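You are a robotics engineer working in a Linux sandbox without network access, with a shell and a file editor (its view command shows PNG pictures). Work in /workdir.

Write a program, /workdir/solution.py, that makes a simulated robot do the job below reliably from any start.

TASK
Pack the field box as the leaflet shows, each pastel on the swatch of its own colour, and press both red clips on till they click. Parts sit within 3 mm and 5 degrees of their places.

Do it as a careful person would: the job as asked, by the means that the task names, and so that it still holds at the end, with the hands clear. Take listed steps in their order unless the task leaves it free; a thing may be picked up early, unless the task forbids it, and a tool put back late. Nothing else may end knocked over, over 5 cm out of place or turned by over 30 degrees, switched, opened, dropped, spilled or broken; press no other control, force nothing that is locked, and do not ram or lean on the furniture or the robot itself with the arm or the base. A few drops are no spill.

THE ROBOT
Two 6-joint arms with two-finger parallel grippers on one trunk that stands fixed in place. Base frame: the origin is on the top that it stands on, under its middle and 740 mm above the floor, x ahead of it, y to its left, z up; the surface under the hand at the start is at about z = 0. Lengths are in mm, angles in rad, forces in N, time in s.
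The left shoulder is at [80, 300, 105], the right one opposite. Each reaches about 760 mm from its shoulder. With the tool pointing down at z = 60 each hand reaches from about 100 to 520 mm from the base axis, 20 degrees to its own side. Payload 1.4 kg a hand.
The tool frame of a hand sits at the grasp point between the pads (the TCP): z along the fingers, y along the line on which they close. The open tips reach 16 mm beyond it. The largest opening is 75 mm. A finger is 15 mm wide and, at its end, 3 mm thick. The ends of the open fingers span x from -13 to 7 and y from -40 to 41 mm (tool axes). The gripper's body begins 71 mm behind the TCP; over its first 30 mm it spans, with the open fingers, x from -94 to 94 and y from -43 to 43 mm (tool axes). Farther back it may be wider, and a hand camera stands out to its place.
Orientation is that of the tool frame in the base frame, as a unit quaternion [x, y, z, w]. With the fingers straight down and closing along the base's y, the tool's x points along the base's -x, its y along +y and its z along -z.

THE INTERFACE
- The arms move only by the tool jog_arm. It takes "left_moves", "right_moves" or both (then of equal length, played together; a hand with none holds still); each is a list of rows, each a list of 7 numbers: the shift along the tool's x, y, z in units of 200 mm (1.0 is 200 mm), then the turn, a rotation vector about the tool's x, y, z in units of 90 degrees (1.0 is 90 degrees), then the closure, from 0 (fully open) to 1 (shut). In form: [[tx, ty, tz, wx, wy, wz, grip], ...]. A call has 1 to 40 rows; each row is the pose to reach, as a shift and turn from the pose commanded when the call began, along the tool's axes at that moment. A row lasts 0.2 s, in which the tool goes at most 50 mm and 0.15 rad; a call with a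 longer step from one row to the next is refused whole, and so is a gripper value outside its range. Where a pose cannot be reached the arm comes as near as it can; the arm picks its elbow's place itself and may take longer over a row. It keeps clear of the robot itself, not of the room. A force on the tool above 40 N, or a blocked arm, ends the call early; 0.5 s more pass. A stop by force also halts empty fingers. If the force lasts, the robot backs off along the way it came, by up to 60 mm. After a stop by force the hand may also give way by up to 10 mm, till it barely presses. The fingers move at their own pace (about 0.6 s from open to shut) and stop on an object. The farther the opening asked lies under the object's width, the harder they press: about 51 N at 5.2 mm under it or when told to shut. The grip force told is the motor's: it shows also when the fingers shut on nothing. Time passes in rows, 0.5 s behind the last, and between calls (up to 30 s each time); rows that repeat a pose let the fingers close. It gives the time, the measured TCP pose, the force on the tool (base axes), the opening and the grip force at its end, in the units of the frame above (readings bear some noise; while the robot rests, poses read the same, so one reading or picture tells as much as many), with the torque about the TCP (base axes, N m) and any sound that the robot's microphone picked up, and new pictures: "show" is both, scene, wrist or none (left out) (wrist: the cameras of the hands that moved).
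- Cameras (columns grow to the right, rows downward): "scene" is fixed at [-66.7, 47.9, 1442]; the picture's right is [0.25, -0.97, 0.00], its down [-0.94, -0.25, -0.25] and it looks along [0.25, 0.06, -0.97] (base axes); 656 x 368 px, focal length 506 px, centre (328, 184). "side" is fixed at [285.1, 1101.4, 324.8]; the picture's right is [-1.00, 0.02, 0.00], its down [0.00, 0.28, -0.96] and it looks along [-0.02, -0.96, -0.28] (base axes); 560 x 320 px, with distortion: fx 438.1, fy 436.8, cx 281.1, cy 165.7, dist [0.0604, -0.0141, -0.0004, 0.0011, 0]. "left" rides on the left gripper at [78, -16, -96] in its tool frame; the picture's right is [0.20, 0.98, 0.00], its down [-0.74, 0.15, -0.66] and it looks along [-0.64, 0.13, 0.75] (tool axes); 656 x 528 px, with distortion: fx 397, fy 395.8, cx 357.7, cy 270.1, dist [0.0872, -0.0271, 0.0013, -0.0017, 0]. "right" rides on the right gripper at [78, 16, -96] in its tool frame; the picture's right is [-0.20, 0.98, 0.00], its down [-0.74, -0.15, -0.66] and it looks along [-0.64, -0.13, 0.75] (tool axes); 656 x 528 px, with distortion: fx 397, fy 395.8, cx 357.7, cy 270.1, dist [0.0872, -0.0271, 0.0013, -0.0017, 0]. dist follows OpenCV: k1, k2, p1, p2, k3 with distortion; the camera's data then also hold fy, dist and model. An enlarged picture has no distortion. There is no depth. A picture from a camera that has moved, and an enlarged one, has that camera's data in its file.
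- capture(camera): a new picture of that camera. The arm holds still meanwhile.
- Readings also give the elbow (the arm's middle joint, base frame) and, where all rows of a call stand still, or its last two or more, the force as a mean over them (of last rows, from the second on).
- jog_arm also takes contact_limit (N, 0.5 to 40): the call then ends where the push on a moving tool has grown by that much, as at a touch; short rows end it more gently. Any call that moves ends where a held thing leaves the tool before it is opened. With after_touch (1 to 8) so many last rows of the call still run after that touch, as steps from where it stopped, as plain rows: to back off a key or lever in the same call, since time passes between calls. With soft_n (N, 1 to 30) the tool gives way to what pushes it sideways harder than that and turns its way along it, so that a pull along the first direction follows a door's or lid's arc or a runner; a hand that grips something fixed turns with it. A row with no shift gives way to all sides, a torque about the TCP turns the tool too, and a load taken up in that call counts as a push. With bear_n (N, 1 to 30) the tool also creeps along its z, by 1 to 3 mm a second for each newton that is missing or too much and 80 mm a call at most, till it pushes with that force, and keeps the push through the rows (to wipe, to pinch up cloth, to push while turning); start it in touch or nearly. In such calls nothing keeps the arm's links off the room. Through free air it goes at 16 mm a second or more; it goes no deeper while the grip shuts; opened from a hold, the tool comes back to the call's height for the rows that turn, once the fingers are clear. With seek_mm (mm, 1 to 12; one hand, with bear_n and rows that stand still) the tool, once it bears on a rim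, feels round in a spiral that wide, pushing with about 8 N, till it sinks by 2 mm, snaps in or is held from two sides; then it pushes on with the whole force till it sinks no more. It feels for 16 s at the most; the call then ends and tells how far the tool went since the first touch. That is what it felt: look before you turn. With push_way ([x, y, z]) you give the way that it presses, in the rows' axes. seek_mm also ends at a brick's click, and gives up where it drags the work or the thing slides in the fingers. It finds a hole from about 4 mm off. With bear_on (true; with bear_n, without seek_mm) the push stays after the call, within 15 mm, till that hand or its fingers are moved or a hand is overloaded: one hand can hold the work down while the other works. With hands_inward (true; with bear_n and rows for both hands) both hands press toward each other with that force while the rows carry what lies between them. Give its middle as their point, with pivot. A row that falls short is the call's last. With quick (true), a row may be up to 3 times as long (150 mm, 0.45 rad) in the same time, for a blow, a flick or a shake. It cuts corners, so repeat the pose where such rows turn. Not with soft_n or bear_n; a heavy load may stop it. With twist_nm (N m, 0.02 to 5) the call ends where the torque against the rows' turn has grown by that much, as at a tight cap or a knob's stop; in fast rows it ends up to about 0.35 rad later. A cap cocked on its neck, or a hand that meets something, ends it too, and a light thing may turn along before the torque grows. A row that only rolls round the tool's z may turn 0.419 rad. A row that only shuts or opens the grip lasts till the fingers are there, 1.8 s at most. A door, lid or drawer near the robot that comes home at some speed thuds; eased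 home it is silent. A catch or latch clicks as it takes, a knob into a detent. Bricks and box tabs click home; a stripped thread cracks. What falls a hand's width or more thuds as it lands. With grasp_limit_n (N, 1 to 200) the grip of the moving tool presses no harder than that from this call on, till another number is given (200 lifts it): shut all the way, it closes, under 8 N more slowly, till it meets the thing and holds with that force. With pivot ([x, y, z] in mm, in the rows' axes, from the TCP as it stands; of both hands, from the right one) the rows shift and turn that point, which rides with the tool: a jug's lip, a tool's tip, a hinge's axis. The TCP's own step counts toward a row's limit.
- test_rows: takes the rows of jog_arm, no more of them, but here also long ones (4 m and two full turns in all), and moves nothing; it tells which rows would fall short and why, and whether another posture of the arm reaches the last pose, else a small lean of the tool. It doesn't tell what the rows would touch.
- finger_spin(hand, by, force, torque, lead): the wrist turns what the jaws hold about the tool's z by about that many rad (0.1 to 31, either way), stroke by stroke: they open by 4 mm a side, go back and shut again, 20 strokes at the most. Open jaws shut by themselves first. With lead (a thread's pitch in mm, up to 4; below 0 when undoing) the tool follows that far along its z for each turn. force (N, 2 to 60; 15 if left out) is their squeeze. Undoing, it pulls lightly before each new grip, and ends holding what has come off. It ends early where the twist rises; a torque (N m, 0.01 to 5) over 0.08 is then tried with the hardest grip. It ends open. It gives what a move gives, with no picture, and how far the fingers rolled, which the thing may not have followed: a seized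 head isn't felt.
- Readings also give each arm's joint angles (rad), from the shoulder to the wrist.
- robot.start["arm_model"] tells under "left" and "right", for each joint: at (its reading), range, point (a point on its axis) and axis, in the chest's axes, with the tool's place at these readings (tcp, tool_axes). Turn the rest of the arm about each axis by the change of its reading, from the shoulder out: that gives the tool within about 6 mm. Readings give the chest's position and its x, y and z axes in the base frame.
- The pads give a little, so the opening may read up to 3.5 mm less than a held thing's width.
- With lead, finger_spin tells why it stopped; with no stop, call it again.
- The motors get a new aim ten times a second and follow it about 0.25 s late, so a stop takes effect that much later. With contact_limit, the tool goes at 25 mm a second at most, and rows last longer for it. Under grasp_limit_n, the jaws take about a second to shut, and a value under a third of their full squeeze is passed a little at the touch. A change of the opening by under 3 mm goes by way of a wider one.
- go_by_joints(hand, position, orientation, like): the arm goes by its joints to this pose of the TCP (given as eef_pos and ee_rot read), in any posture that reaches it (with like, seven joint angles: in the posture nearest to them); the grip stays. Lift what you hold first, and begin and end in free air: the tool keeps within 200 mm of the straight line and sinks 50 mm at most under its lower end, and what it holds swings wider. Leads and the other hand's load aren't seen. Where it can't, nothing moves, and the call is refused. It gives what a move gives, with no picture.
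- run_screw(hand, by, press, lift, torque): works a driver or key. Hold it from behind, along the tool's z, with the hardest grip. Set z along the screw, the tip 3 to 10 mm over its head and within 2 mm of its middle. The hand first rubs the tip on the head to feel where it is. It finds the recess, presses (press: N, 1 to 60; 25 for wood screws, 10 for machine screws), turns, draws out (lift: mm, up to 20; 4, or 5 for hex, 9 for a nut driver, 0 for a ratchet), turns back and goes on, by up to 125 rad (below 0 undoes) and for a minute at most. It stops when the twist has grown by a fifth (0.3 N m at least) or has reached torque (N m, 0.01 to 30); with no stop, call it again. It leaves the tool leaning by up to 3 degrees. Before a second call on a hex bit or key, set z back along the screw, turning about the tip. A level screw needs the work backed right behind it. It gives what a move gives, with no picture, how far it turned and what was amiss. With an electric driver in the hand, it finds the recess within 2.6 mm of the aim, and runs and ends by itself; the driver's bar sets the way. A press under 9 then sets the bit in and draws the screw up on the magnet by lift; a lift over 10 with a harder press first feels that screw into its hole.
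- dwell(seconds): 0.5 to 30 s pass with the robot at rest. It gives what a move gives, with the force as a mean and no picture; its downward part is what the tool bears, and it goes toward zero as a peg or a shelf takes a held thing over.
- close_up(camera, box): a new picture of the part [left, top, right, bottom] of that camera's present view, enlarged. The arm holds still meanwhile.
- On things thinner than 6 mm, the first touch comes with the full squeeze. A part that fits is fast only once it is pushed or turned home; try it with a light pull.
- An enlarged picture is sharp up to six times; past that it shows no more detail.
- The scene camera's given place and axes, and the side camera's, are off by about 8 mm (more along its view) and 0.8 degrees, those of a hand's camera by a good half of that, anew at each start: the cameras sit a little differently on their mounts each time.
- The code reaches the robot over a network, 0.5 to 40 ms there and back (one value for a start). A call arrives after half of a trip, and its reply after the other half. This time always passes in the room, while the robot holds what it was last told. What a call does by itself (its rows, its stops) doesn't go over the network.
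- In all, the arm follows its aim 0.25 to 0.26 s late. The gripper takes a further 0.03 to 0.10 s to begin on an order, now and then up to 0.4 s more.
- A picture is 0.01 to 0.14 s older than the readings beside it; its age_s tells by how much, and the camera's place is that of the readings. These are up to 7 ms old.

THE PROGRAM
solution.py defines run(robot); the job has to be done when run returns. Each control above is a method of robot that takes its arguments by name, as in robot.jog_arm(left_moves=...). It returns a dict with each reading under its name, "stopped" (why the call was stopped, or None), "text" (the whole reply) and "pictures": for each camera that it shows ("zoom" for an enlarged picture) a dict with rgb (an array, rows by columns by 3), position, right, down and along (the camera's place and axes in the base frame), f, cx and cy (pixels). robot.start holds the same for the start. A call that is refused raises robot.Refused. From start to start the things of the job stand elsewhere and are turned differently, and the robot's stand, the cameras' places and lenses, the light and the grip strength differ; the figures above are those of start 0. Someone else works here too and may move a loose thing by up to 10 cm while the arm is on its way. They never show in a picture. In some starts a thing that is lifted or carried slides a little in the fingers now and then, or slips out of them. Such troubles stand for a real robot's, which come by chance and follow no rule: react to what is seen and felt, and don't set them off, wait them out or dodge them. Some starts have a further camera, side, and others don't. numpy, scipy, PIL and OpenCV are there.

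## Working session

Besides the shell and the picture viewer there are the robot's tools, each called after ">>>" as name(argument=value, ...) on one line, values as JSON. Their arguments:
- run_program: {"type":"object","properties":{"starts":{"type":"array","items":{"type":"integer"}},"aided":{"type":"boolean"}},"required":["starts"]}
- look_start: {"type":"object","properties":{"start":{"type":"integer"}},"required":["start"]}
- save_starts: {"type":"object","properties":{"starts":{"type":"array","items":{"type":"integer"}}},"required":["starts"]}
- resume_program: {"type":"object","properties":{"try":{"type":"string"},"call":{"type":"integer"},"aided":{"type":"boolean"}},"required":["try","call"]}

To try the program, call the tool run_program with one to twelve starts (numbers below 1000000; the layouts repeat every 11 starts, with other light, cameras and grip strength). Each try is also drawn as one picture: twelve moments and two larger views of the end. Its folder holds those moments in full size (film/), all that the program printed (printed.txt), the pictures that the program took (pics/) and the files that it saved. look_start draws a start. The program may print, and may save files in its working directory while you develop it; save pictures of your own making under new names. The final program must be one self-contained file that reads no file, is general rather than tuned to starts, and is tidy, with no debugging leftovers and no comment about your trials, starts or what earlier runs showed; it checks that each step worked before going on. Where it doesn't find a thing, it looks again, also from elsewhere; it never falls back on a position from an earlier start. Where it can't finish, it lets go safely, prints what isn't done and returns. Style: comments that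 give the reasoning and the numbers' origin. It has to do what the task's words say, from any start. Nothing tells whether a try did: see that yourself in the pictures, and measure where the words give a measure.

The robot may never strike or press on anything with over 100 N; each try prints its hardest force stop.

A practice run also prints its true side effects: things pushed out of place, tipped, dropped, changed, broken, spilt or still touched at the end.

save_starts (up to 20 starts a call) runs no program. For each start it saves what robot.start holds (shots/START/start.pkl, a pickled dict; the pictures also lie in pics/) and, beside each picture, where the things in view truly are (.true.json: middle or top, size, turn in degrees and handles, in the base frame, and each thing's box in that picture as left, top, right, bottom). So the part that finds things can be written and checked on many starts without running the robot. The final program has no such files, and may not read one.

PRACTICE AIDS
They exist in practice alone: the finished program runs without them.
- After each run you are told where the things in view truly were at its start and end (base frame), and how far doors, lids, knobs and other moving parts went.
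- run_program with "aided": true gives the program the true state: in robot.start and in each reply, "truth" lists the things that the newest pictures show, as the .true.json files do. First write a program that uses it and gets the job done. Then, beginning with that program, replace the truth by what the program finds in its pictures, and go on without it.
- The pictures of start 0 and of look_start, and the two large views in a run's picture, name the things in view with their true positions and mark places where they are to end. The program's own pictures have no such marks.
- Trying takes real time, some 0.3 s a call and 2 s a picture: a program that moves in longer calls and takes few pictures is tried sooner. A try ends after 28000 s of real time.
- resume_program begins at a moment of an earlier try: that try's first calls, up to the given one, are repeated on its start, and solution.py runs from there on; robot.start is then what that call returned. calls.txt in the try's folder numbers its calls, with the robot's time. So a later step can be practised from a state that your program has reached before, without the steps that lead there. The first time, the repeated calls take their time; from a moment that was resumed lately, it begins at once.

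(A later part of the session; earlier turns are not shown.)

```bash
cd /workdir; cat src/e_arm.py src/f_plan.py
```

```text
# ---------------------------------------------------------------- the arms
# Joints are counted alike for both arms: swing about the base's z, three pitch joints, the
# wrist's sideways tilt and its roll. The lengths and ranges are those of the robot's arm_model.

UPPER, FORE, WRIST, HAND = 264, (245, 0, 60), 74, (-44, 0, -166.3)
LOWEST = np.array([-2.55, -1.5, 0.07, -1.5, -1.5, -2.03])
HIGHEST = np.array([2.55, 2.02, 3.02, 1.515, 1.5, 2.03])


def forward(base, q):
    """The tool's pose at these joint angles."""
    T = pose(base, rot([0, 0, q[0]])) @ pose((20, 0, 0), rot([0, q[1], 0]))
    T = T @ pose((0, 0, UPPER), rot([0, q[2] - np.pi / 2, 0])) @ pose(FORE, rot([0, q[3] - np.pi / 2, 0]))
    return T @ pose((0, 0, -WRIST), rot([q[4], 0, 0]) @ rot([0, 0, q[5]])) @ pose(HAND) @ DOWN


def inverse(base, T):
    """The joint angles for a tool pose, elbow up and whatever their ranges; None if too far."""
    wrist = T @ DOWN @ pose(-np.array(HAND))
    x, y, z = wrist[:3, 3] - base
    swing = np.arctan2(y, x)
    M = rot([0, 0, -swing]) @ wrist[:3, :3]
    pitch = np.arctan2(M[0, 2], M[2, 2])
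    out, up = np.hypot(x, y) - 20 + WRIST * np.sin(pitch), z + WRIST * np.cos(pitch)
    fore, span = np.linalg.norm(FORE), np.hypot(out, up)
    bend = (UPPER ** 2 + fore ** 2 - span ** 2) / (2 * UPPER * fore)
    if abs(bend) > 0.92:        # a straighter elbow gains 10 mm of reach and loses the aim
        return None
    shoulder = np.arctan2(out, up) - np.arccos((UPPER ** 2 + span ** 2 - fore ** 2) / (2 * UPPER * span))
    elbow = np.pi - np.arccos(bend) + np.arctan2(FORE[2], FORE[0])
    return np.array([swing, shoulder, elbow, pitch - shoulder - elbow + np.pi,
                     np.arcsin(np.clip(-M[1, 2], -1, 1)), np.arctan2(M[1, 0], M[1, 1])])


def between(A, B, step):
    """Poses on the straight way from A to B, B included, at most `step` mm or 0.1 rad apart."""
    d = gap(A, B)
    count = int(max(np.linalg.norm(d[:3]) / step, np.linalg.norm(d[3:]) / 0.1)) + 1
    return [A @ nudge(d * k / count) for k in range(1, count + 1)]


def finger_edges(view, T, opening):
    """The outline of both fingers, for the tool at T."""
    eye = apply(inv(T), view.T[:3, 3])
    points, along, outward = [], [], []
    for side in (-1, 1):
        outline, middle = finger(FINGER, side, opening), finger((-3, 3, -8), side, opening)
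        for a, b in [*zip(outline[:2], outline[1:3]), *zip(outline[4:], outline[5:])]:
            count = int(np.linalg.norm(b - a) / 1.5)
            for p in np.linspace(a, b, count + 2)[1:-1]:
                normal = unit(np.cross(b - a, eye - p))
                points.append(p)
                along.append(unit(b - a))
                outward.append(normal * np.sign(normal @ (p - middle)))
    inner = np.tile(np.array(FINGER_GREY, float), (len(points), 1))
    return Edges(view, T, np.array(points), np.array(along), np.array(outward), inner, inner * np.nan)


class Arm:
    """One arm with its hand and camera. Poses given and returned are true ones, as far as the
    calibration knows: the true joint angles are the readings plus `offsets`."""

    # Friction stops each joint about this much short of its aim. Aims that swing to both sides
    # by a little more leave it on the mark instead. The signs keep the swing mostly level.
    FRICTION = np.array([0.004, 0.008, -0.008, 0.005, 0.004, 0.005])

    def __init__(self, robot, name):
        self.robot, self.name = robot, name
        self.side = 1 if name == 'left' else -1
        self.base = np.array([60, 300 * self.side, 105.0])
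        self.offsets, self.gain = np.zeros(6), np.ones(3)
        self.clicked = False            # whether a click was heard since it last took a part
        self.take(robot.start)
        self.aim = self.read.copy()     # the readings last asked for
        self.sag = np.zeros(6)          # what has to be added to an aim for the arm to get there
        self.sent = None                # the angles last commanded, while they are known
        self.closure = 0.0
        self.cruise = 100               # how high the hand and its load keep while getting about
        self.part, self.held, self.width = None, None, 0    # what it holds, its pose in the tool
        self.box = None                 # where the box is by this arm's own measure
        self.mount = inv(forward(self.base, self.read)) @ camera_pose(robot.start['pictures'][name])

    def take(self, reply):
        q = reply[self.name + '_joint angles']
        self.read = np.array([-self.side * q[0], q[1], q[3], q[4],
                              self.side * (q[5] - np.pi / 2), self.side * q[6]])
        self.opening = reply[self.name + '_grip_width']
        self.reply = reply
        self.clicked |= any(sound in str(reply.get('heard')) for sound in ('snap', 'click'))

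    def tool(self, read=None):
        return forward(self.base, (self.read if read is None else read) + self.offsets)

    def body(self, q, opening):
        """Points on the hand, and on the wrist's motor, which stands out and does not roll."""
        return np.vstack([apply(self.tool(q), hand_points(opening)),
                          apply(self.tool(np.r_[q[:5], 0]), grid([-145, -110], [-35, 0, 35], [-110, -175]))])

    def view(self):
        """The picture that came with the last reply."""
        view = View.of(self.reply['pictures'][self.name], self.tool() @ self.mount, self.gain)
        view.hide(self.tool(), hand_solids(self.opening))
        return view

    def joints(self, T, slack=0.0):
        """The readings that put the tool at T, or None where it cannot go."""
        q = inverse(self.base, T)
        if q is None:
            return None
        q -= self.offsets
        slack = slack * np.array([1, 1, 1, 0.3, 1, 1])
        return q if (q > LOWEST + slack).all() and (q < HIGHEST - slack).all() else None

    def near(self, T):
        """The readings for T, with the fingers leaning outward as far as need be: the last pitch
        joint ends its range when a hand that points down is high or far out."""
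        axis = unit(np.cross(T[:3, 3] - self.base, [0, 0, 1]))
        for angle in np.radians(np.arange(0, 60, 0.5)):
            q = inverse(self.base, pose(T[:3, 3], rot(axis * angle) @ T[:3, :3]))
            if q is not None and q[3] - self.offsets[3] < HIGHEST[3]:
                return (q - self.offsets).clip(LOWEST, HIGHEST)
        raise Setback(f'the {self.name} arm does not reach that far')

    def lifted(self, q):
        """These readings, raised till the hand and its load are at cruising height."""
        points = hand_points(40)
        if self.part:
            points = np.vstack([points, *apply(self.held, corners(self.part.blocks))])
        T = self.tool(q)
        for _ in range(4):
            low = self.cruise - apply(self.tool(q), points)[:, 2].min()
            if low > 2:
                T = pose((0, 0, low)) @ T
                q = self.near(T)
        return q

    def short_steps(self, a, b):
        step = gap(forward(self.base, a), forward(self.base, b))
        if np.linalg.norm(step[:3]) < 47 and np.linalg.norm(step[3:]) < 0.14:
            return [b]
        return self.short_steps(a, (a + b) / 2) + self.short_steps((a + b) / 2, b)

    def rows(self, aims):
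        start = forward(self.base, self.sent)
        steps = [gap(start, forward(self.base, q)) / ([200] * 3 + [np.pi / 2] * 3) for q in aims]
        return {self.name + '_moves': [[*map(float, step), float(self.closure)] for step in steps]}

    def sync(self):
        """Rows count from the pose last commanded, which is not told at the start or after a
        stop. So command one outright: the present one."""
        self.aim, self.sent = self.read.copy(), (self.read + self.sag).clip(LOWEST, HIGHEST)
        T = forward(self.base, self.sent)
        try:
            self.take(self.robot.go_by_joints(hand=self.name, position=T[:3, 3].tolist(),
                                              orientation=Rotation.from_matrix(T[:3, :3]).as_quat().tolist()))
        except self.robot.Refused:
            pass        # the command then lies within some mm of it, which settling takes up

    def drive(self, path, look=False, **options):
        """Go through these readings."""
        aims = [self.sent]
        for q in path:
            aims += self.short_steps(aims[-1], (q + self.sag).clip(LOWEST - 0.01, HIGHEST + 0.01))
        for k in range(1, len(aims), 26):       # a call's turn stays under half a turn
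            last = k + 26 >= len(aims)
            self.take(self.robot.jog_arm(**self.rows(aims[k:k + 26]), **options,
                                         show='wrist' if look and last else 'none'))
            stopped = self.reply['stopped']
            if stopped:
                self.sync()
                raise Setback(f'the {self.name} arm was stopped: {stopped}')
            self.sent = aims[k:k + 26][-1]
        self.aim = path[-1]

    def go(self, path, settle=False, look=False):
        """Drive through free air. To settle, as for a picture, is to end in the middle of the
        joints' play; what is then missing from the aim is sag."""
        goal, settle = path[-1], settle or look
        if settle:
            path = path + [goal + self.FRICTION * k for k in (1.5, -1.4, 1.2, -1, 0.7, -0.4, 0)]
        self.drive(path + [goal], look)
        if np.linalg.norm(gap(self.tool(), self.tool(goal))[:3]) > 25:
            self.sync()
            raise Setback(f'the {self.name} arm fell short of its aim')
        if settle:
            self.sag = (self.sag + 0.8 * (goal - self.read)).clip(-0.03, 0.03)

    def line(self, T, step=25, start=None):
        return [self.near(P) for P in between(self.tool(self.aim if start is None else start), T, step)]

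    def way_out(self, q):
        """From these readings up to cruising height, then back to where a swing meets neither
        the leaflets (beyond 400 mm) nor the trunk (more than 50 degrees inward)."""
        T, top = self.tool(q), self.tool(self.lifted(q))
        path = [q] + self.line(pose(top[:3, 3], T[:3, :3]), start=q)
        back = (self.base - T[:3, 3]) * [1, 1, 0]
        back *= max(1 - 400 / np.linalg.norm(back), 0)
        path += self.line(pose(back) @ top, 40, start=path[-1]) if back.any() else []
        if path[-1][0] * self.side < -0.87:
            path.append(np.r_[-0.87 * self.side, path[-1][1:]])
        return path

    def way_to(self, goal):
        """A path of readings that stays at cruising height between its ends."""
        shift = self.tool(goal)[:3, 3] - self.tool(self.aim)[:3, 3]
        if np.linalg.norm(shift[:2]) < 25 and abs(goal - self.aim)[[0, 4, 5]].max() < 0.3:
            return self.line(self.tool(goal))
        out, down = self.way_out(self.aim), self.way_out(goal)[::-1]
        count = int((abs(down[0] - out[-1]) / [0.09, 0.09, 0.09, 0.09, 0.12, 0.12]).max()) + 1
        return out[1:] + [self.lifted(q) for q in np.linspace(out[-1], down[0], count + 1)[1:-1]] + down

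    def travel(self, goal, **options):
        self.go(self.way_to(goal), **options)

    def rest(self, swing=0.95):
        """Swing outward by this angle, clear of the other arm and of the scene camera's view."""
        goal = self.lifted(np.array([swing * self.side, 0.25, 1.35, 1.45, 0, 0]))
        if abs(goal - self.aim)[:3].max() > 0.2:
            self.travel(goal)

    def rise(self):
        """Go straight up to cruising height."""
        self.go(self.line(pose(self.tool(self.lifted(self.aim))[:3, 3], self.tool(self.aim)[:3, :3])))

    def open_to(self, width):
        self.closure = max(1 - width / 75, 0)

    def grip(self, force=None):
        """Work the fingers alone: shut them with this force, or else bring them to `closure`."""
        options = {}
        if force:
            self.closure, options = 1.0, {'grasp_limit_n': force}
        self.drive([self.aim] * 2, **options)

    def fit_mount(self, pictures):
        """Find where the camera sits on the hand, from the fingers' outline in pictures taken
        with the hand open. The mount is off mostly along the view, so start at three depths."""
        views = [View.of(p, np.eye(4)) for p in pictures]
        guess, doubt = inv(self.mount), spread(5, 4, 5, 0.5, 0.5, 0.5)

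        def edges(view, T):
            return finger_edges(view, T, 75)
        fits = [Fit([v], edges, pose((0, 0, depth)) @ guess, doubt, reach=6)
                for v in views[:2] for depth in (-10, 0, 10)]
        fit = Fit(views, edges, guess, doubt, start=max(fits, key=lambda f: f.support).T, reach=1.5)
        if fit.support > 0.5:
            self.mount = inv(fit.T)
        return fit.support > 0.5


# ---------------------------------------------------------------- choosing grasps

TIP = np.array([-1, 0, 8])      # the middle of the fingertips' rounding, whose radius is 8
ROBOT = np.array([block(48, 48, (0, 45), FOAM), block(28, 28, (0, 700), FOAM),       # trunk
                  block((10, 112), (255, 345), (0, 150), FOAM), block((10, 112), (-345, -255), (0, 150), FOAM)])


class Grasp:
    """A way to take a part. `held` is the part's pose in the tool frame once the pads have
    squared it up; `reach` is the tool's pose in the part's frame just before they close."""

    def __init__(self, part, side, along, pitch, lean, twist, play):
        self.side, self.pitch, self.play = side, pitch, play
        self.width = 2 * part.hold[3 if side % 180 else 4]
        middle = pose((0, 0, part.tip + 8)) @ turn(z=side) @ DOWN @ pose((along, 0, 0))
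        hand = turn(y=pitch) @ pose(-TIP)
        self.held, self.reach = inv(middle @ hand), middle @ turn(x=lean, z=twist) @ hand
        self.opening = min(self.width + 2 * play + 0.3 * (abs(lean) + abs(twist)), 75)
        self.cost = ((pitch / 12) ** 2 + (abs(lean) + abs(twist)) / 3 + 5 * (side % 180 != part.side)
                     + abs(along - part.along[0]) / 5 + 1.5 * (play < 7))


def grasps(part):
    """All ways to take a part, the plainest first. Only a pastel is light and short enough to
    be taken at a slant or askew."""
    if part.kind != 'pastel':
        options = grid(range(0, 360, 180 - part.side), part.along, [0, -10, 10, -20], [0], [0], [7, 4])
    else:
        pitches = [0, -10, 10, -20, 20, -30, 30, -38]
        options = np.vstack([grid([0, 180], part.along, pitches, [0], [0], [7, 4]),
                             grid([90, 270], [0], pitches, [0], [0], [7, 4]),
                             grid([0, 180], [0, 12], pitches, [-18, -9, 0, 9, 18], [-20, -10, 0, 10, 20], [7])])
    return sorted((Grasp(part, *o) for o in np.unique(options, axis=0)), key=lambda g: g.cost)


def crowding(room):
    """The cost of having only so many mm of room; the map is good to about 2."""
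    return 0.1 * max(8 - room, 0) ** 2 + 4 * max(2 - room, 0)


class Scene:
    """What is known of where things are, and what follows for the arms."""

    def __init__(self):
        self.parts = kit()
        self.grasps = {kind: grasps(p) for kind, p in {p.kind: p for p in self.parts}.items()}
        self.box, self.plan, self.racks = None, None, []
        self.shunned = {}       # extra cost for kinds of grasp that did not work

    def contents(self, kinds=KINDS):
        """The packed parts' blocks, in the box's frame."""
        return np.vstack([np.empty((0, 10))]
                         + [moved(p.blocks, p.seat) for p in self.parts if p.packed and p.kind in kinds])

    def box_in_colour(self):
        return np.vstack([BOX, self.contents()] + [moved(np.array([block(17, 6, (0, 0.1), swatch_colour(p))]), p.seat)
                                                   for p in self.parts if p.kind == 'pastel'])

    def things(self, but=None, box=BOX_HULL):
        """Pose and blocks of all that stands about, but for one part."""
        return [(self.box, np.vstack([box, self.contents()]))] + [(T, RACK) for T in self.racks] + [
            (p.T, p.blocks) for p in self.parts if p.T is not None and p is not but]

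    def over_box(self, part):
        """The corners of a loose part that lie within the box's outline, in the box's frame."""
        points = apply(inv(self.box) @ part.T, corners(part.blocks)[0])
        return points[(abs(points[:, :2]) < (144, 84)).all(1)]

    def in_box(self, part):
        return part.T is not None and (self.over_box(part)[:, 2] > FOAM_TOP).any()

    def pinned(self, part):
        """Whether the box rests on this part."""
        return part.T is not None and len(self.over_box(part)) > 0 and not self.in_box(part)

    def room(self, points, but=None):
        """How far these points keep from everything except the ground and one part."""
        middle = points.mean(0)
        span = np.linalg.norm(points - middle, axis=1).max()
        near = [(T, blocks) for T, blocks in self.things(but)
                if np.linalg.norm(T[:3, 3] - middle) < span + abs(blocks[:, :6]).max() * 1.3 + 40]
        return min([self.plan.clutter_gap(points), block_gap(points, np.eye(4), ROBOT) - 10]
                   + [block_gap(points, T, blocks) for T, blocks in near])

    def hand_cost(self, arm, T, opening, part, rise=12):
        """The cost of bringing the hand to T from above; infinite where the arm cannot."""
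        q, above = arm.joints(T, 0.06), arm.joints(pose((0, 0, rise)) @ T, 0.03)
        if q is None or above is None:
            return np.inf
        strain = max(3 - 25 * np.minimum(above - LOWEST, HIGHEST - above).min(), 0)
        points = arm.body(q, opening)
        sunk = max(min(part.T[2, 3] if part.T is not None else 9, BOARD_TOP) + 2 - points[:, 2].min(), 0)
        links = np.linspace(arm.base, T[:3, 3] + [0, 0, 200], 20)       # up to 45 mm to each side
        room = min(self.room(points, part), block_gap(links, np.eye(4), ROBOT[:2]) - 45)
        return crowding(room) + 3 * sunk + strain if room > -4 else np.inf

    def seating(self, arm, part, held, width):
        """The cost of packing a part that is held so, and which way round to do it."""
        slant = np.degrees(np.arccos(-held[2, 2]))
        if slant > (24 if part.kind == 'pastel' else 14) or (part.side and abs(held[0, 0]) > 0.5):
            return np.inf, None
        seats = part.seat, part.seat @ turn(z=180)
        costs = [self.hand_cost(arm, self.box @ s @ inv(held), width + 6, part, part.entry + 8) for s in seats]
        return min(costs), seats[np.argmin(costs)]

    def best_grasp(self, part, arms, T, direct, limit):
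        """The cheapest (cost, arm, grasp) for a part lying at T. Direct: it must also serve
        to pack the part; else it only has to lift it."""
        best = limit, None, None
        for grasp in self.grasps[part.kind]:
            for arm in arms:
                cost = grasp.cost + self.shunned.get((part, arm, grasp.side), 0)
                if cost < best[0]:
                    cost += self.hand_cost(arm, T @ grasp.reach, grasp.opening, part)
                if cost < best[0] and direct:
                    cost += self.seating(arm, part, grasp.held, grasp.width)[0] / 3
                if cost < best[0]:
                    best = cost, arm, grasp
        return best

    def choose(self, part, arms):
        """Pack in one go where that is not much more awkward than setting down in between."""
        lifting = self.best_grasp(part, arms, part.T, False, 80)
        direct = self.best_grasp(part, arms, part.T, True, lifting[0] + 7)
        _, arm, grasp = direct if direct[1] else lifting
        if arm is None:
            raise Setback(f'no arm gets at the {part.name}')
        return arm, grasp

    def lookout(self, arm, T, angles):
        """Readings at cruising height over T, with the hand turned by the handiest of these angles."""
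        options = [arm.lifted(arm.near(T @ turn(z=angle) @ DOWN)) for angle in angles]
        return min(options, key=lambda q: crowding(self.room(arm.body(q, 75)))
                   + 5 * (abs(q[5]) > 2) + abs(q[5] - arm.aim[5]))

    def free_spot(self, arm, part, held, width, arms):
        """A pose on bare, even ground where this arm can set the part down and either arm can
        take it up for packing."""
        area = footprint(part.blocks, 12)
        here = arm.tool()[:2, 3]
        spots = grid(np.arange(140, 461, 20), np.arange(-160, 561, 20))
        spots = spots[np.argsort(np.linalg.norm(spots - self.box[:2, 3], axis=1) + 0.3 * np.linalg.norm(spots - here, axis=1))]
        best = np.inf, None
        for rank, (x, y, yaw) in enumerate((*spot, yaw) for spot in spots for yaw in range(0, 180, 30)):
            if rank / 150 > best[0]:
                break
            T = pose((x, y, 0)) @ turn(z=yaw)
            table, board = self.plan.ground_shares(apply(T, area))
            if max(table, board) < 0.97 or not self.plan.even(apply(T, area)):
                continue
            T[2, 3] = BOARD_TOP * (board > table)
            cost = rank / 150 + crowding(self.room(apply(T, area) + [0, 0, 15], part))
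            if cost < best[0]:
                ways = T, T @ turn(z=180)
                costs = [self.hand_cost(arm, W @ inv(held), width + 12, part) for W in ways]
                cost, T = cost + min(costs), ways[np.argmin(costs)]
            if cost < best[0]:
                more, taker, _ = self.best_grasp(part, arms, T, True, min(best[0] - cost, 8))
                if taker:
                    best = cost + more, T
        if best[1] is None:
            raise Setback(f'no free spot for the {part.name}')
        return best[1]
```

```bash
cd /workdir; cat src/g_job.py src/h_work.py
```

```text
# ---------------------------------------------------------------- taking stock

class Survey(Scene):
    """Keeps the scene up to date with the scene camera, and the arms true to it."""

    def __init__(self, robot):
        super().__init__()
        self.robot, self.arms = robot, [Arm(robot, 'left'), Arm(robot, 'right')]
        self.fix = np.eye(4)        # corrects the scene camera's given pose
        self.level_known = False    # whether a hand has measured the box's height and tilt

    def photograph(self, low, high, enlarged=True):
        """A plan of a region, from close-ups that have about the plan's own resolution."""
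        picture = self.robot.capture(camera='scene')['pictures']['scene']
        whole = View.of(picture, self.fix @ camera_pose(picture))
        points = grid(*np.linspace(low, high, 30).T, [Plan.LEVEL])
        reach = np.min([np.linalg.norm(points - arm.base, axis=1) for arm in self.arms], 0)
        pixels = whole.project(points[whole.sees(points) & (reach < 620)])
        full = np.array(whole.valid.shape[::-1])
        size = full * min(Plan.PIXEL * whole.focal[0] / whole.T[2, 3], 1)
        first, span = pixels.min(0), np.ptp(pixels, axis=0)
        count, views = np.ceil(span / (size - 6)), [whole]
        for index in grid(*map(np.arange, count)) if enlarged else []:
            corner = (first + span * (index + 0.5) / count - size / 2).clip(0, full - size)
            if ((pixels > corner) & (pixels < corner + size)).all(1).sum() > 3:
                reply = self.robot.close_up(camera='scene', box=[int(v) for v in (*corner, *(corner + size))])
                views.append(View.of(reply['pictures']['zoom'], whole.T))
        return Plan(views, low, high)

    def find_box(self, plan):
        """From straight above the box's height and tilt hardly show, so where it has not been
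        moved they stay as a hand has measured them."""
        blocks = np.vstack([BOX, self.contents()])
        guesses = [T for _, T in plan.rectangles(np.array(block(144, 84, (0, RIM), WALNUT)), 5)]
        if self.box is not None:    # its ends look alike, and nobody turns it by a quarter turn
            guesses = [T @ turn(z=180 * (T[:3, 0] @ self.box[:3, 0] < 0)) for T in guesses]
        fit = max((fit_blocks([plan], blocks, T, spread(3, 3, 4, 2, 2, 1), reach=5) for T in guesses),
                  key=lambda f: f.support)
        same = self.box is not None and fit_blocks([plan], blocks, self.box, spread(3, 3, 0.2, 0.1, 0.1, 1))
        if same and same.support > max(fit.support - 0.1, 0.5):
            self.box = same.T
        elif fit.support > 0.5:
            self.box, self.level_known = fit.T, False
        else:
            raise Setback('the box is not in sight')

    def read_swatches(self):
        """Turn the box's frame the leaflet's way round, and seat each pastel on its swatch.
        Where the colours leave a doubt of under two deviations, the leaflet decides."""
        pastels = [p for p in self.parts if p.kind == 'pastel']
        seen = np.array(swatch_colours(self.plan, self.box))
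        costs = colour_distance(seen[:, None], np.array([swatch_colour(p) for p in pastels]))
        if np.trace(costs[::-1]) < np.trace(costs):
            self.box, costs = self.box @ turn(z=180), costs[::-1]
        order = linear_sum_assignment(costs - 2 * np.eye(len(pastels)))[1]
        first = self.parts.index(pastels[0])
        for k, (x, y) in enumerate(POCKETS):
            self.parts[first + k] = pastels[order[k]]
            pastels[order[k]].seat = pose((x, y, SWATCH))

    def follow_box(self, plan):
        """Find the box anew, and with it whatever lies loose in it."""
        riders, before = [p for p in self.parts if self.in_box(p)], self.box
        self.find_box(plan)
        for part in riders:
            part.T = self.box @ inv(before) @ part.T
        for arm in self.arms:
            arm.box = self.box

    def survey(self, kinds=('cover', 'clip', 'divider', 'pastel'), wide=False):
        """Swing the arms out of view and find the box and the loose parts, big ones first so
        that their handles are not taken for pastels. The kit lies mostly to the left."""
        self.arms[0].rest(2.3)
        self.arms[1].rest()
        if self.box is None or wide:
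            self.find_box(self.photograph((-20, -800), (740, 800), enlarged=False))
        middle, half = (0, 920) if wide else (self.box[1, 3] * 0.5 + 100, 640)
        self.plan = self.photograph((-160 if wide else -20, middle - half), (740, middle + half))
        self.follow_box(self.plan)
        if kinds:
            self.plan.rule_out(self.box, BOX_HULL)
        for kind in kinds:
            parts = [p for p in self.parts if p.kind == kind and not p.packed and not self.in_box(p)]
            for part, T in zip(parts, sightings(self.plan, parts) if parts else []):
                if T is not None:       # else a hand will look where it was last seen
                    part.T = T
                    self.plan.rule_out(T, part.blocks)
        self.racks = self.racks or [p.T for p in self.parts if p.kind == 'divider' and p.T is not None]
        self.plan.map_clutter()

    def viewpoints(self, arm, count):
        """Readings from which this hand sees much of the box, as unlike each other as can be.
        The arm is not calibrated yet and may be 30 mm off, so they keep 45 mm clear."""
        points = apply(self.box, grid(np.linspace(-140, 140, 9), np.linspace(-80, 80, 5), [FOAM_TOP]))
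        options = []
        for x, y, z, yaw, lean, tilt in grid(np.arange(-160, 161, 80), np.arange(-240, 241, 80), [115, 150],
                                             [-60, -30, 0, 30, 60], [0, -20], [-12, 0, 12]):
            place = np.r_[self.box[:2, 3] + [x, y], z]
            out = place - arm.base
            T = pose(place) @ turn(z=np.degrees(np.arctan2(out[1], out[0]))) @ turn(x=tilt, y=lean) @ turn(z=yaw) @ DOWN
            q = arm.joints(T, 0.1)
            if q is not None and np.hypot(*out[:2]) > 150:
                p = apply(inv(T @ arm.mount), points)       # the fingers fill the picture's lower half
                seen = (abs(p[:, 0]) < 0.7 * p[:, 2]) & (abs(p[:, 1] / p[:, 2] + 0.3) < 0.35) & (p[:, 2] > 0)
                options.append((seen.mean(), q))
        most = max((share for share, _ in options), default=0)
        options = [q for share, q in sorted(options, key=lambda o: -o[0]) if share > 0.6 * most
                   and self.room(arm.body(q, 75)[::3]) > 45]
        chosen = options[:1]
        while len(chosen) < min(count, len(options)):
            chosen.append(max(options, key=lambda q: np.linalg.norm((q - chosen) * [2, 3, 3, 2, 2, 0.7], axis=1).min()))
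        return chosen[:1] + sorted(chosen[1:], key=lambda q: q[5])

    def solve_offsets(self, sights, guess, doubt):
        """The joints' offsets and the box's pose that explain all (arm, readings, box in the
        camera's frame). Play and sag leave some 2 mm and 0.4 degrees unexplained."""
        def misfit(x):
            box = guess @ nudge(x[12:])
            for arm, offsets in zip(self.arms, x[:12].reshape(2, 6)):
                arm.offsets = offsets
            return np.concatenate([x[:12] / 0.04, x[12:] / doubt] + [
                gap(box, arm.tool(q) @ arm.mount @ seen) / spread(2, 2, 2, 0.4, 0.4, 0.4) for arm, q, seen in sights])
        x = least_squares(misfit, np.zeros(18), x_scale=np.r_[[0.01] * 12, 3, 3, 3, [0.01] * 3], loss='soft_l1', f_scale=2).x
        misfit(x)
        self.box = guess @ nudge(x[12:])

    def calibrate(self):
        """Let both hands look at the box from several postures. That gives each joint's offset,
        each camera's mount and exposure, and the error in the scene camera's pose."""
        self.survey(kinds=())
        self.read_swatches()
        before, sights, doubt = self.box, [], spread(20, 20, 8, 2, 2, 1.5)
        for arm, count in zip(self.arms, (5, 4)):
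            pictures, gains = [self.robot.start['pictures'][arm.name]], []
            arm.open_to(75)
            for q in self.viewpoints(arm, count):
                arm.travel(q, look=True)
                pictures.append(arm.reply['pictures'][arm.name])
                view = arm.view()
                T = match_box(view, self.box, self.box_in_colour(), spread(25, 25, 15, 3, 3, 3) / (2 if gains else 1))
                view = View.of(pictures[-1], view.T, camera_gain(view, T))
                view.hide(arm.tool(), hand_solids(75))
                fit = fit_blocks([view], BOX, T, spread(2, 2, 5, 2, 2, 1), reach=5)
                if fit.support > 0.6:
                    gains.append(camera_gain(view, fit.T))
                    sights.append((arm, arm.read, inv(view.T) @ fit.T))
                    self.solve_offsets(sights, before, doubt)
            if len(gains) < 2 or not arm.fit_mount(pictures):
                raise Setback(f'the {arm.name} hand does not see the box or its own fingers')
            arm.gain = np.median(gains, 0)
            arm.rest()
        self.solve_offsets(sights, before, doubt)
        if self.box[2, 2] > np.cos(np.radians(2.5)):    # so nothing is under it: it lies on the board
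            self.solve_offsets(sights, levelled(before, pose((0, 0, BOARD_TOP))), spread(20, 20, 0.7, 0.1, 0.1, 1.5))
        true, self.box = self.box, before
        self.find_box(self.photograph(before[:2, 3] - 280, before[:2, 3] + 280))
        if np.linalg.norm(self.box[:2, 3] - before[:2, 3]) > 5:
            raise Setback('the box was moved meanwhile')
        middle = (0, 0, FOAM_TOP)
        change = pose(apply(true, middle)) @ turn(z=heading(true) - heading(before)) @ pose(-apply(before, middle))
        self.fix, self.box, self.level_known = change @ self.fix, true, True


# ---------------------------------------------------------------- handling the parts

def stray(part, T, seat):
    """How far a part at T is from a seat: its corners' greatest sideways and upward miss."""
    points = corners(part.blocks)[0, ::2]
    miss = apply(inv(seat) @ T, points) - points
    return np.linalg.norm(miss[:, :2], axis=1).max(), miss[:, 2].max()


def apparent(view, part, T, seat):
    """The same miss for its top corners, across the line of sight, which a picture tells best."""
    top = corners(part.blocks)[0, 1::2]
    sight, miss = unit(apply(seat, top) - view.T[:3, 3]), apply(T, top) - apply(seat, top)
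    return np.linalg.norm(np.cross(miss, sight), axis=1).max()


class Job(Survey):
    """The map stays as the scene camera gives it, since that keeps neighbours true to each
    other. What a hand sees differs from it by that arm's errors and steers only that hand."""

    def make_way(self, arm):
        """Park the other arm, and cruise 20 mm over the highest thing; cloths reach 50 mm."""
        top = max([apply(T, corners(blocks))[..., 2].max() for T, blocks in self.things()] + [50])
        for other in self.arms:
            other.cruise = top + 20
            if other is not arm and other.aim[0] * other.side < 0.8:
                other.rest()

    def spot(self, view, part):
        """Search a hand's whole picture for a part, on the ground and at three levels in the box."""
        middle = view.on_level(view.centre * [1, 0.7], 0)[:2]
        plan = Overhead([view], middle - 240, middle + 240)
        taken = [p.T if p.T is not None else self.box @ p.seat for p in self.parts if p.T is not None or p.packed]
        rivals = [p.mark[6:9] for p in self.parts if p.kind == part.kind and p.T is None and not p.packed]
        best = 0.7, None
        for ground in (BOARD_TOP / 2, *(self.box[2, 3] + np.array([SWATCH + 4, SWATCH + 17, RIM]))):
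            for _, T in plan.rectangles(part.mark, 25, ground):
                colour, mottle = paint(view, apply(T, top_points(part)))
                inside = (abs(apply(inv(self.box), T[:3, 3])[:2]) < (150, 90)).all()
                if (mottle > 2 or inside != (ground > BOARD_TOP) or likeness(colour, part.mark[6:9]) < 0.5
                        or colour_distance(colour, part.mark[6:9]) > colour_distance(colour, np.array(rivals)).min()):
                    continue
                fit = fit_blocks([view], part.blocks, T, spread(2, 2, 5, 6, 6, 3))
                if (fit.support > best[0] and fit.count > 30 and fit.T[2, 3] > ground - 10
                        and all(np.linalg.norm(gap(other, fit.T)[:3]) > 12 for other in taken)):
                    best = fit.support, fit.T
        return best[1]

    def hunt(self, part):
        """Look for a part that the scene camera does not show with the hands' cameras, first
        where it was lost. Each look takes in some 300 by 200 mm."""
        start = self.box[:2, 3] if part.last is None else part.last
        places = [start, *sorted(grid([110, 290, 470], np.arange(-340, 641, 196)), key=lambda p: np.linalg.norm(p - start))]
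        for place in places:
            arm = min(self.arms, key=lambda a: abs(np.linalg.norm(place - a.base[:2]) - 350) - 40 * a.side)
            self.make_way(arm)
            arm.open_to(75)
            out = place - arm.base[:2]
            T = pose((*(arm.base[:2] + unit(out) * np.linalg.norm(out).clip(200, 450)), 130))
            arm.travel(self.lookout(arm, T, np.degrees(np.arctan2(out[1], out[0])) + np.array([0, 45, -45])), look=True)
            view = arm.view()
            for T, blocks in self.things(box=BOX):
                view.hide(T @ pose((0, 0, -3)), corners(blocks))
            part.T = self.spot(view, part)
            if part.T is not None:
                return
        raise Setback(f'the {part.name} is nowhere to be seen')

    def sight(self, arm, part, guess, doubt):
        """A loose part's pose by the hand's picture; None where other things hide it."""
        view = arm.view()
        for T, blocks in self.things(part, BOX):
            if np.linalg.norm(T[:3, 3] - part.T[:3, 3]) < 250:
                view.hide(guess @ inv(part.T) @ T, corners(blocks))
        if view.sees(apply(guess, top_points(part))).mean() < 0.35:
            return None
        for wider in (1, 2.5):
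            fit = fit_blocks([view], part.blocks, guess, spread(doubt * wider, doubt * wider, *np.array([2, 1.5, 1.5, 1.5]) * wider))
            if fit.support > 0.6:
                break
        if fit.support < 0.45:
            part.T, part.last = None, part.T[:2, 3]
            raise Setback(f'the {part.name} is not where it was')
        return fit.T

    def pick(self, part):
        """Look from high up, look again from just above the part, and take it."""
        arm, grasp = self.choose(part, self.arms)
        self.make_way(arm)
        arm.open_to(grasp.opening)
        arm.travel(arm.lifted(arm.near(part.T @ grasp.reach)), look=True)
        T = self.sight(arm, part, part.T, 5)
        if T is None:       # it lies behind a wall, so look along that
            arm.travel(self.lookout(arm, part.T, [grasp.side + 90, grasp.side - 90]), look=True)
            T = self.sight(arm, part, part.T, 5)
            T = part.T if T is None else T
        if stray(part, T, part.T)[0] > 15:      # more than the arm's error: it has been moved
            part.T = T
            grasp = self.choose(part, [arm])[1]
            arm.open_to(grasp.opening)
        rise = pose((0, 0, part.hold[5] - part.tip + 7))
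        for _ in range(3):
            arm.travel(arm.near(rise @ T @ grasp.reach), look=True)
            before, T = T, self.sight(arm, part, T, 2.5)
            T = before if T is None else T
            if np.linalg.norm(gap(before, T)[:3]) < 5:
                break
        above = arm.near(rise @ T @ grasp.reach)
        arm.go([above] + arm.line(T @ grasp.reach, 10, above), settle=True)
        arm.grip(part.force)
        arm.clicked = False
        if not -3 < arm.opening - grasp.width < 2:
            self.shunned[part, arm, grasp.side] = self.shunned.get((part, arm, grasp.side), 0) + 4
            raise Setback(f'the fingers missed the {part.name}')
        pull = 0
        if self.pinned(part):       # lifting would overturn the box, so draw it out lengthwise
            pull = 35 * np.sign(part.T[:3, 0] @ (part.T[:3, 3] - apply(self.box, self.over_box(part)).mean(0)))
        arm.part, arm.held, arm.width, part.T = part, grasp.held, grasp.width, None
        if pull:
            arm.go(arm.line(pose(pull * T[:3, 0]) @ T @ grasp.reach, 2.5))
        return arm

    def see_load(self, arm, view):
        """Find how the part sits in the fingers. The pads fix it in three ways; along them it
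        is off by a few mm and degrees, and by more if it has slid."""
        blocks, tool, fits = arm.part.blocks, arm.tool(), []
        across = abs(arm.held[1, :2]) > 0.7
        for slack in (2, 5):
            doubt = spread(*np.where(across, 0.5, slack), slack, *np.where(across, slack, 1), 1)
            fits.append(fit_blocks([view], blocks, tool @ arm.held, doubt, normal=across.argmax()))
            if fits[0].support > 0.75:
                break
        fit = fits[-1] if fits[-1].support > fits[0].support + 0.1 else fits[0]
        if fit.support < 0.4:
            raise Setback(f'the {arm.part.name} is not in the fingers as it should be')
        arm.held = inv(tool) @ fit.T
        view.hide(fit.T, corners(blocks))

    def see_box(self, arm, view, doubt):
        """Packed dividers have little play, so they serve as marks too. A cover in the hand
        leaves too little in view to tell the box's tilt, which is why that is kept."""
        marks, others = np.vstack([BOX, self.contents(['divider'])]), self.contents(KINDS[1:])
        level = (2, 0.2, 0.2) if self.level_known else (5, 2.5, 2.5)
        fit = fit_blocks([view], marks, levelled(arm.box, self.box), spread(doubt, doubt, *level, doubt / 3), others)
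        if fit.support < 0.5 or pocket_off(view, fit.T, self.box_in_colour()):
            raise Setback('the box is not where it was')
        arm.box = fit.T
        if not self.level_known and fit.count > 300 and fit.support > 0.7:
            self.box, self.level_known = levelled(self.box, fit.T), True

    def see_both(self, arm, doubt=2):
        view = arm.view()
        self.see_load(arm, view)
        self.see_box(arm, view, doubt)

    def let_go(self, arm):
        arm.open_to(arm.width + 8)
        arm.grip()
        arm.part = None
        arm.rise()

    def set_down(self, arm):
        part = arm.part
        T = self.free_spot(arm, part, arm.held, arm.width, self.arms)
        arm.travel(arm.lifted(arm.near(T @ inv(arm.held))), look=True)
        try:
            self.see_load(arm, arm.view())
        except Setback:
            pass        # the arm is soft enough to set it down however it hangs
        path = arm.line(pose((0, 0, -4)) @ T @ inv(arm.held), 12)
        arm.drive(path + path[-1:] * 2)
        part.T = T
        self.let_go(arm)

    def lower(self, arm, seat):
        """Line the part up just over its opening, lower it, and tell whether it went in.

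        The aims swing by a little more than the joints' friction meanwhile, so that the chamfers
        can guide it. A part that has missed before also circles, mostly along its length, which
        the camera judges worst."""
        part = arm.part

        def tool_at(height, sway=(0, 0)):
            return arm.box @ seat @ pose((*sway, height)) @ inv(arm.held)
        for _ in range(4):
            goal = tool_at(part.entry + 4)
            arm.go(arm.line(goal, 15), look=True)
            self.see_both(arm)
            if stray(part, goal @ arm.held, arm.box @ seat)[0] < 1:
                break
        radius = min(2 * part.misses, 5)
        poses = [tool_at(part.entry + height, radius * np.array([np.cos(k), np.sin(k) / 2]))
                 for k, height in enumerate(np.linspace(3, -5, 19 if radius else 7))]
        poses += [tool_at(height) for height in np.r_[np.arange(part.entry - 5, 0, -4), -1]]
        path = [arm.near(T) + 1.2 * arm.FRICTION * (-1) ** k for k, T in enumerate(poses)]
        arm.drive(path + [arm.near(tool_at(-1.5))] * 2, look=True)
        if arm.clicked:
            return True
        self.see_both(arm)
        aside, above = stray(part, arm.tool() @ arm.held, arm.box @ seat)
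        return aside < 2.5 and above < part.entry - 2.5

    def press(self, arm):
        """The arm gives 0.75 N for each mm that its aim lies too deep: 9, 15 and 22 N here."""
        rest = arm.tool(arm.aim)
        for depth in (12, 20, 30):
            path = arm.line(pose(-depth * arm.box[:3, 2]) @ rest, 3)
            arm.drive(path + path[-1:] * 2)
            if arm.clicked:
                break
        arm.go(arm.line(rest, 8))

    def inspect(self, arm, part, seat):
        """Look at a part in the box from its side, where a raised end shows best."""
        arm.open_to(75)
        arm.travel(self.lookout(arm, arm.box @ seat, [90, -90]), look=True)
        view, others = arm.view(), moved(np.vstack([BOX, self.contents()]), inv(seat))
        bare = arm.view()
        bare.hide(arm.box @ seat, corners(part.blocks))
        self.see_box(arm, bare, 3)
        seat = arm.box @ seat
        snug = fit_blocks([view], part.blocks, seat, spread(0.7, 0.5, 1, 1, 0.5, 0.5), others, start=seat, reach=2)
        loose = fit_blocks([view], part.blocks, seat, spread(2, 1.5, 4, 3, 3.5, 1.5), others, normal=1)
        fit = loose if loose.support > snug.support + 0.1 else snug
        if fit.support < 0.45 or apparent(view, part, fit.T, seat) > 2.4:
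            part.T = self.box @ inv(arm.box) @ (fit.T if fit.support > 0.45 else seat)
            part.misses += 1
            raise Setback(f'the {part.name} does not sit right')

    def insert(self, arm, seat):
        """Bring the held part to its seat, let go and look whether it sits there."""
        part = arm.part
        arm.travel(arm.lifted(arm.near(arm.box @ seat @ pose((0, 0, part.entry + 4)) @ inv(arm.held))), look=True)
        self.see_both(arm, 5)
        for _ in range(3):
            if self.seating(arm, part, arm.held, arm.width)[0] > 25:
                return      # it has turned in the fingers
            if self.lower(arm, seat):
                break
            part.misses += 1
        else:
            return
        if part.kind == 'clip':
            self.press(arm)
        part.T = self.box @ seat
        self.let_go(arm)
        if not arm.clicked:
            self.inspect(arm, part, seat)
        part.T, part.packed = None, True

    def holder(self, part):
        return next((arm for arm in self.arms if arm.part is part), None)

    def pack(self, part):
        """Pack a part, by way of a free spot where it must change hands or grips."""
        for _ in range(4):
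            if part.T is None and not self.holder(part):
                self.hunt(part)
            arm = self.holder(part) or self.pick(part)
            self.make_way(arm)
            cost, seat = self.seating(arm, part, arm.held, arm.width)
            if cost < 25:
                self.insert(arm, seat)
            if part.packed:
                return
            self.set_down(arm)
        raise Setback(f'no grip on the {part.name} serves to pack it')

    def secure(self, part):
        """Make sure that a part is found and that the box does not rest on it."""
        if part.T is None and not self.holder(part):
            self.hunt(part)
        if self.pinned(part):
            arm = self.pick(part)
            self.box, self.level_known = levelled(self.box, pose((0, 0, BOARD_TOP))), False
            self.set_down(arm)
            self.survey()

    def recover(self, thorough):
        """Get the hands clear, then look at everything anew. A part that is still held stays so
        at first, as the box may have been moved onto a spot that was free."""
        for arm in self.arms:
            if arm.closure == 1:
                part = arm.part
                arm.grip()
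                if part and arm.clicked and part.kind == 'clip':    # lifting it would lift the box
                    part.packed = True
                elif part and arm.opening < arm.width - 4.5:
                    part.last = arm.tool()[:2, 3]
                elif part:
                    continue
                arm.width = max(arm.opening, arm.width if part else 0)
                self.let_go(arm)
        for arm in self.arms:
            if arm.part:
                arm.rest()
                self.follow_box(self.photograph(self.box[:2, 3] - 320, self.box[:2, 3] + 320))
                if not thorough:
                    return
                self.set_down(arm)
        if self.plan is not None:
            self.survey(wide=thorough)

    def insist(self, tries, step, *arguments):
        """Try a step so many times; tell whether it worked."""
        for count in range(tries):
            try:
                step(*arguments)
                return True
            except (Setback, self.robot.Refused) as trouble:
                print('trying anew:', trouble)
            try:
                self.recover(thorough=count > 0)
            except (Setback, self.robot.Refused) as trouble:
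                print('while recovering:', trouble)
        return False

    def prepare(self):
        for arm in self.arms:
            arm.sync()
        self.calibrate()
        self.survey()

    def work(self):
        if self.insist(3, self.prepare):
            for part in self.parts:
                self.insist(2, self.secure, part)
            for kind in KINDS:
                parts = [p for p in self.parts if p.kind == kind]
                for part in parts * 2:
                    self.insist(4, lambda: part.packed or self.pack(part))
                if not all(p.packed for p in parts):
                    break
        for arm in self.arms:
            self.insist(2, arm.rest)
        print('not done:', [p.name for p in self.parts if not p.packed])


def run(robot):
    Job(robot).work()
```

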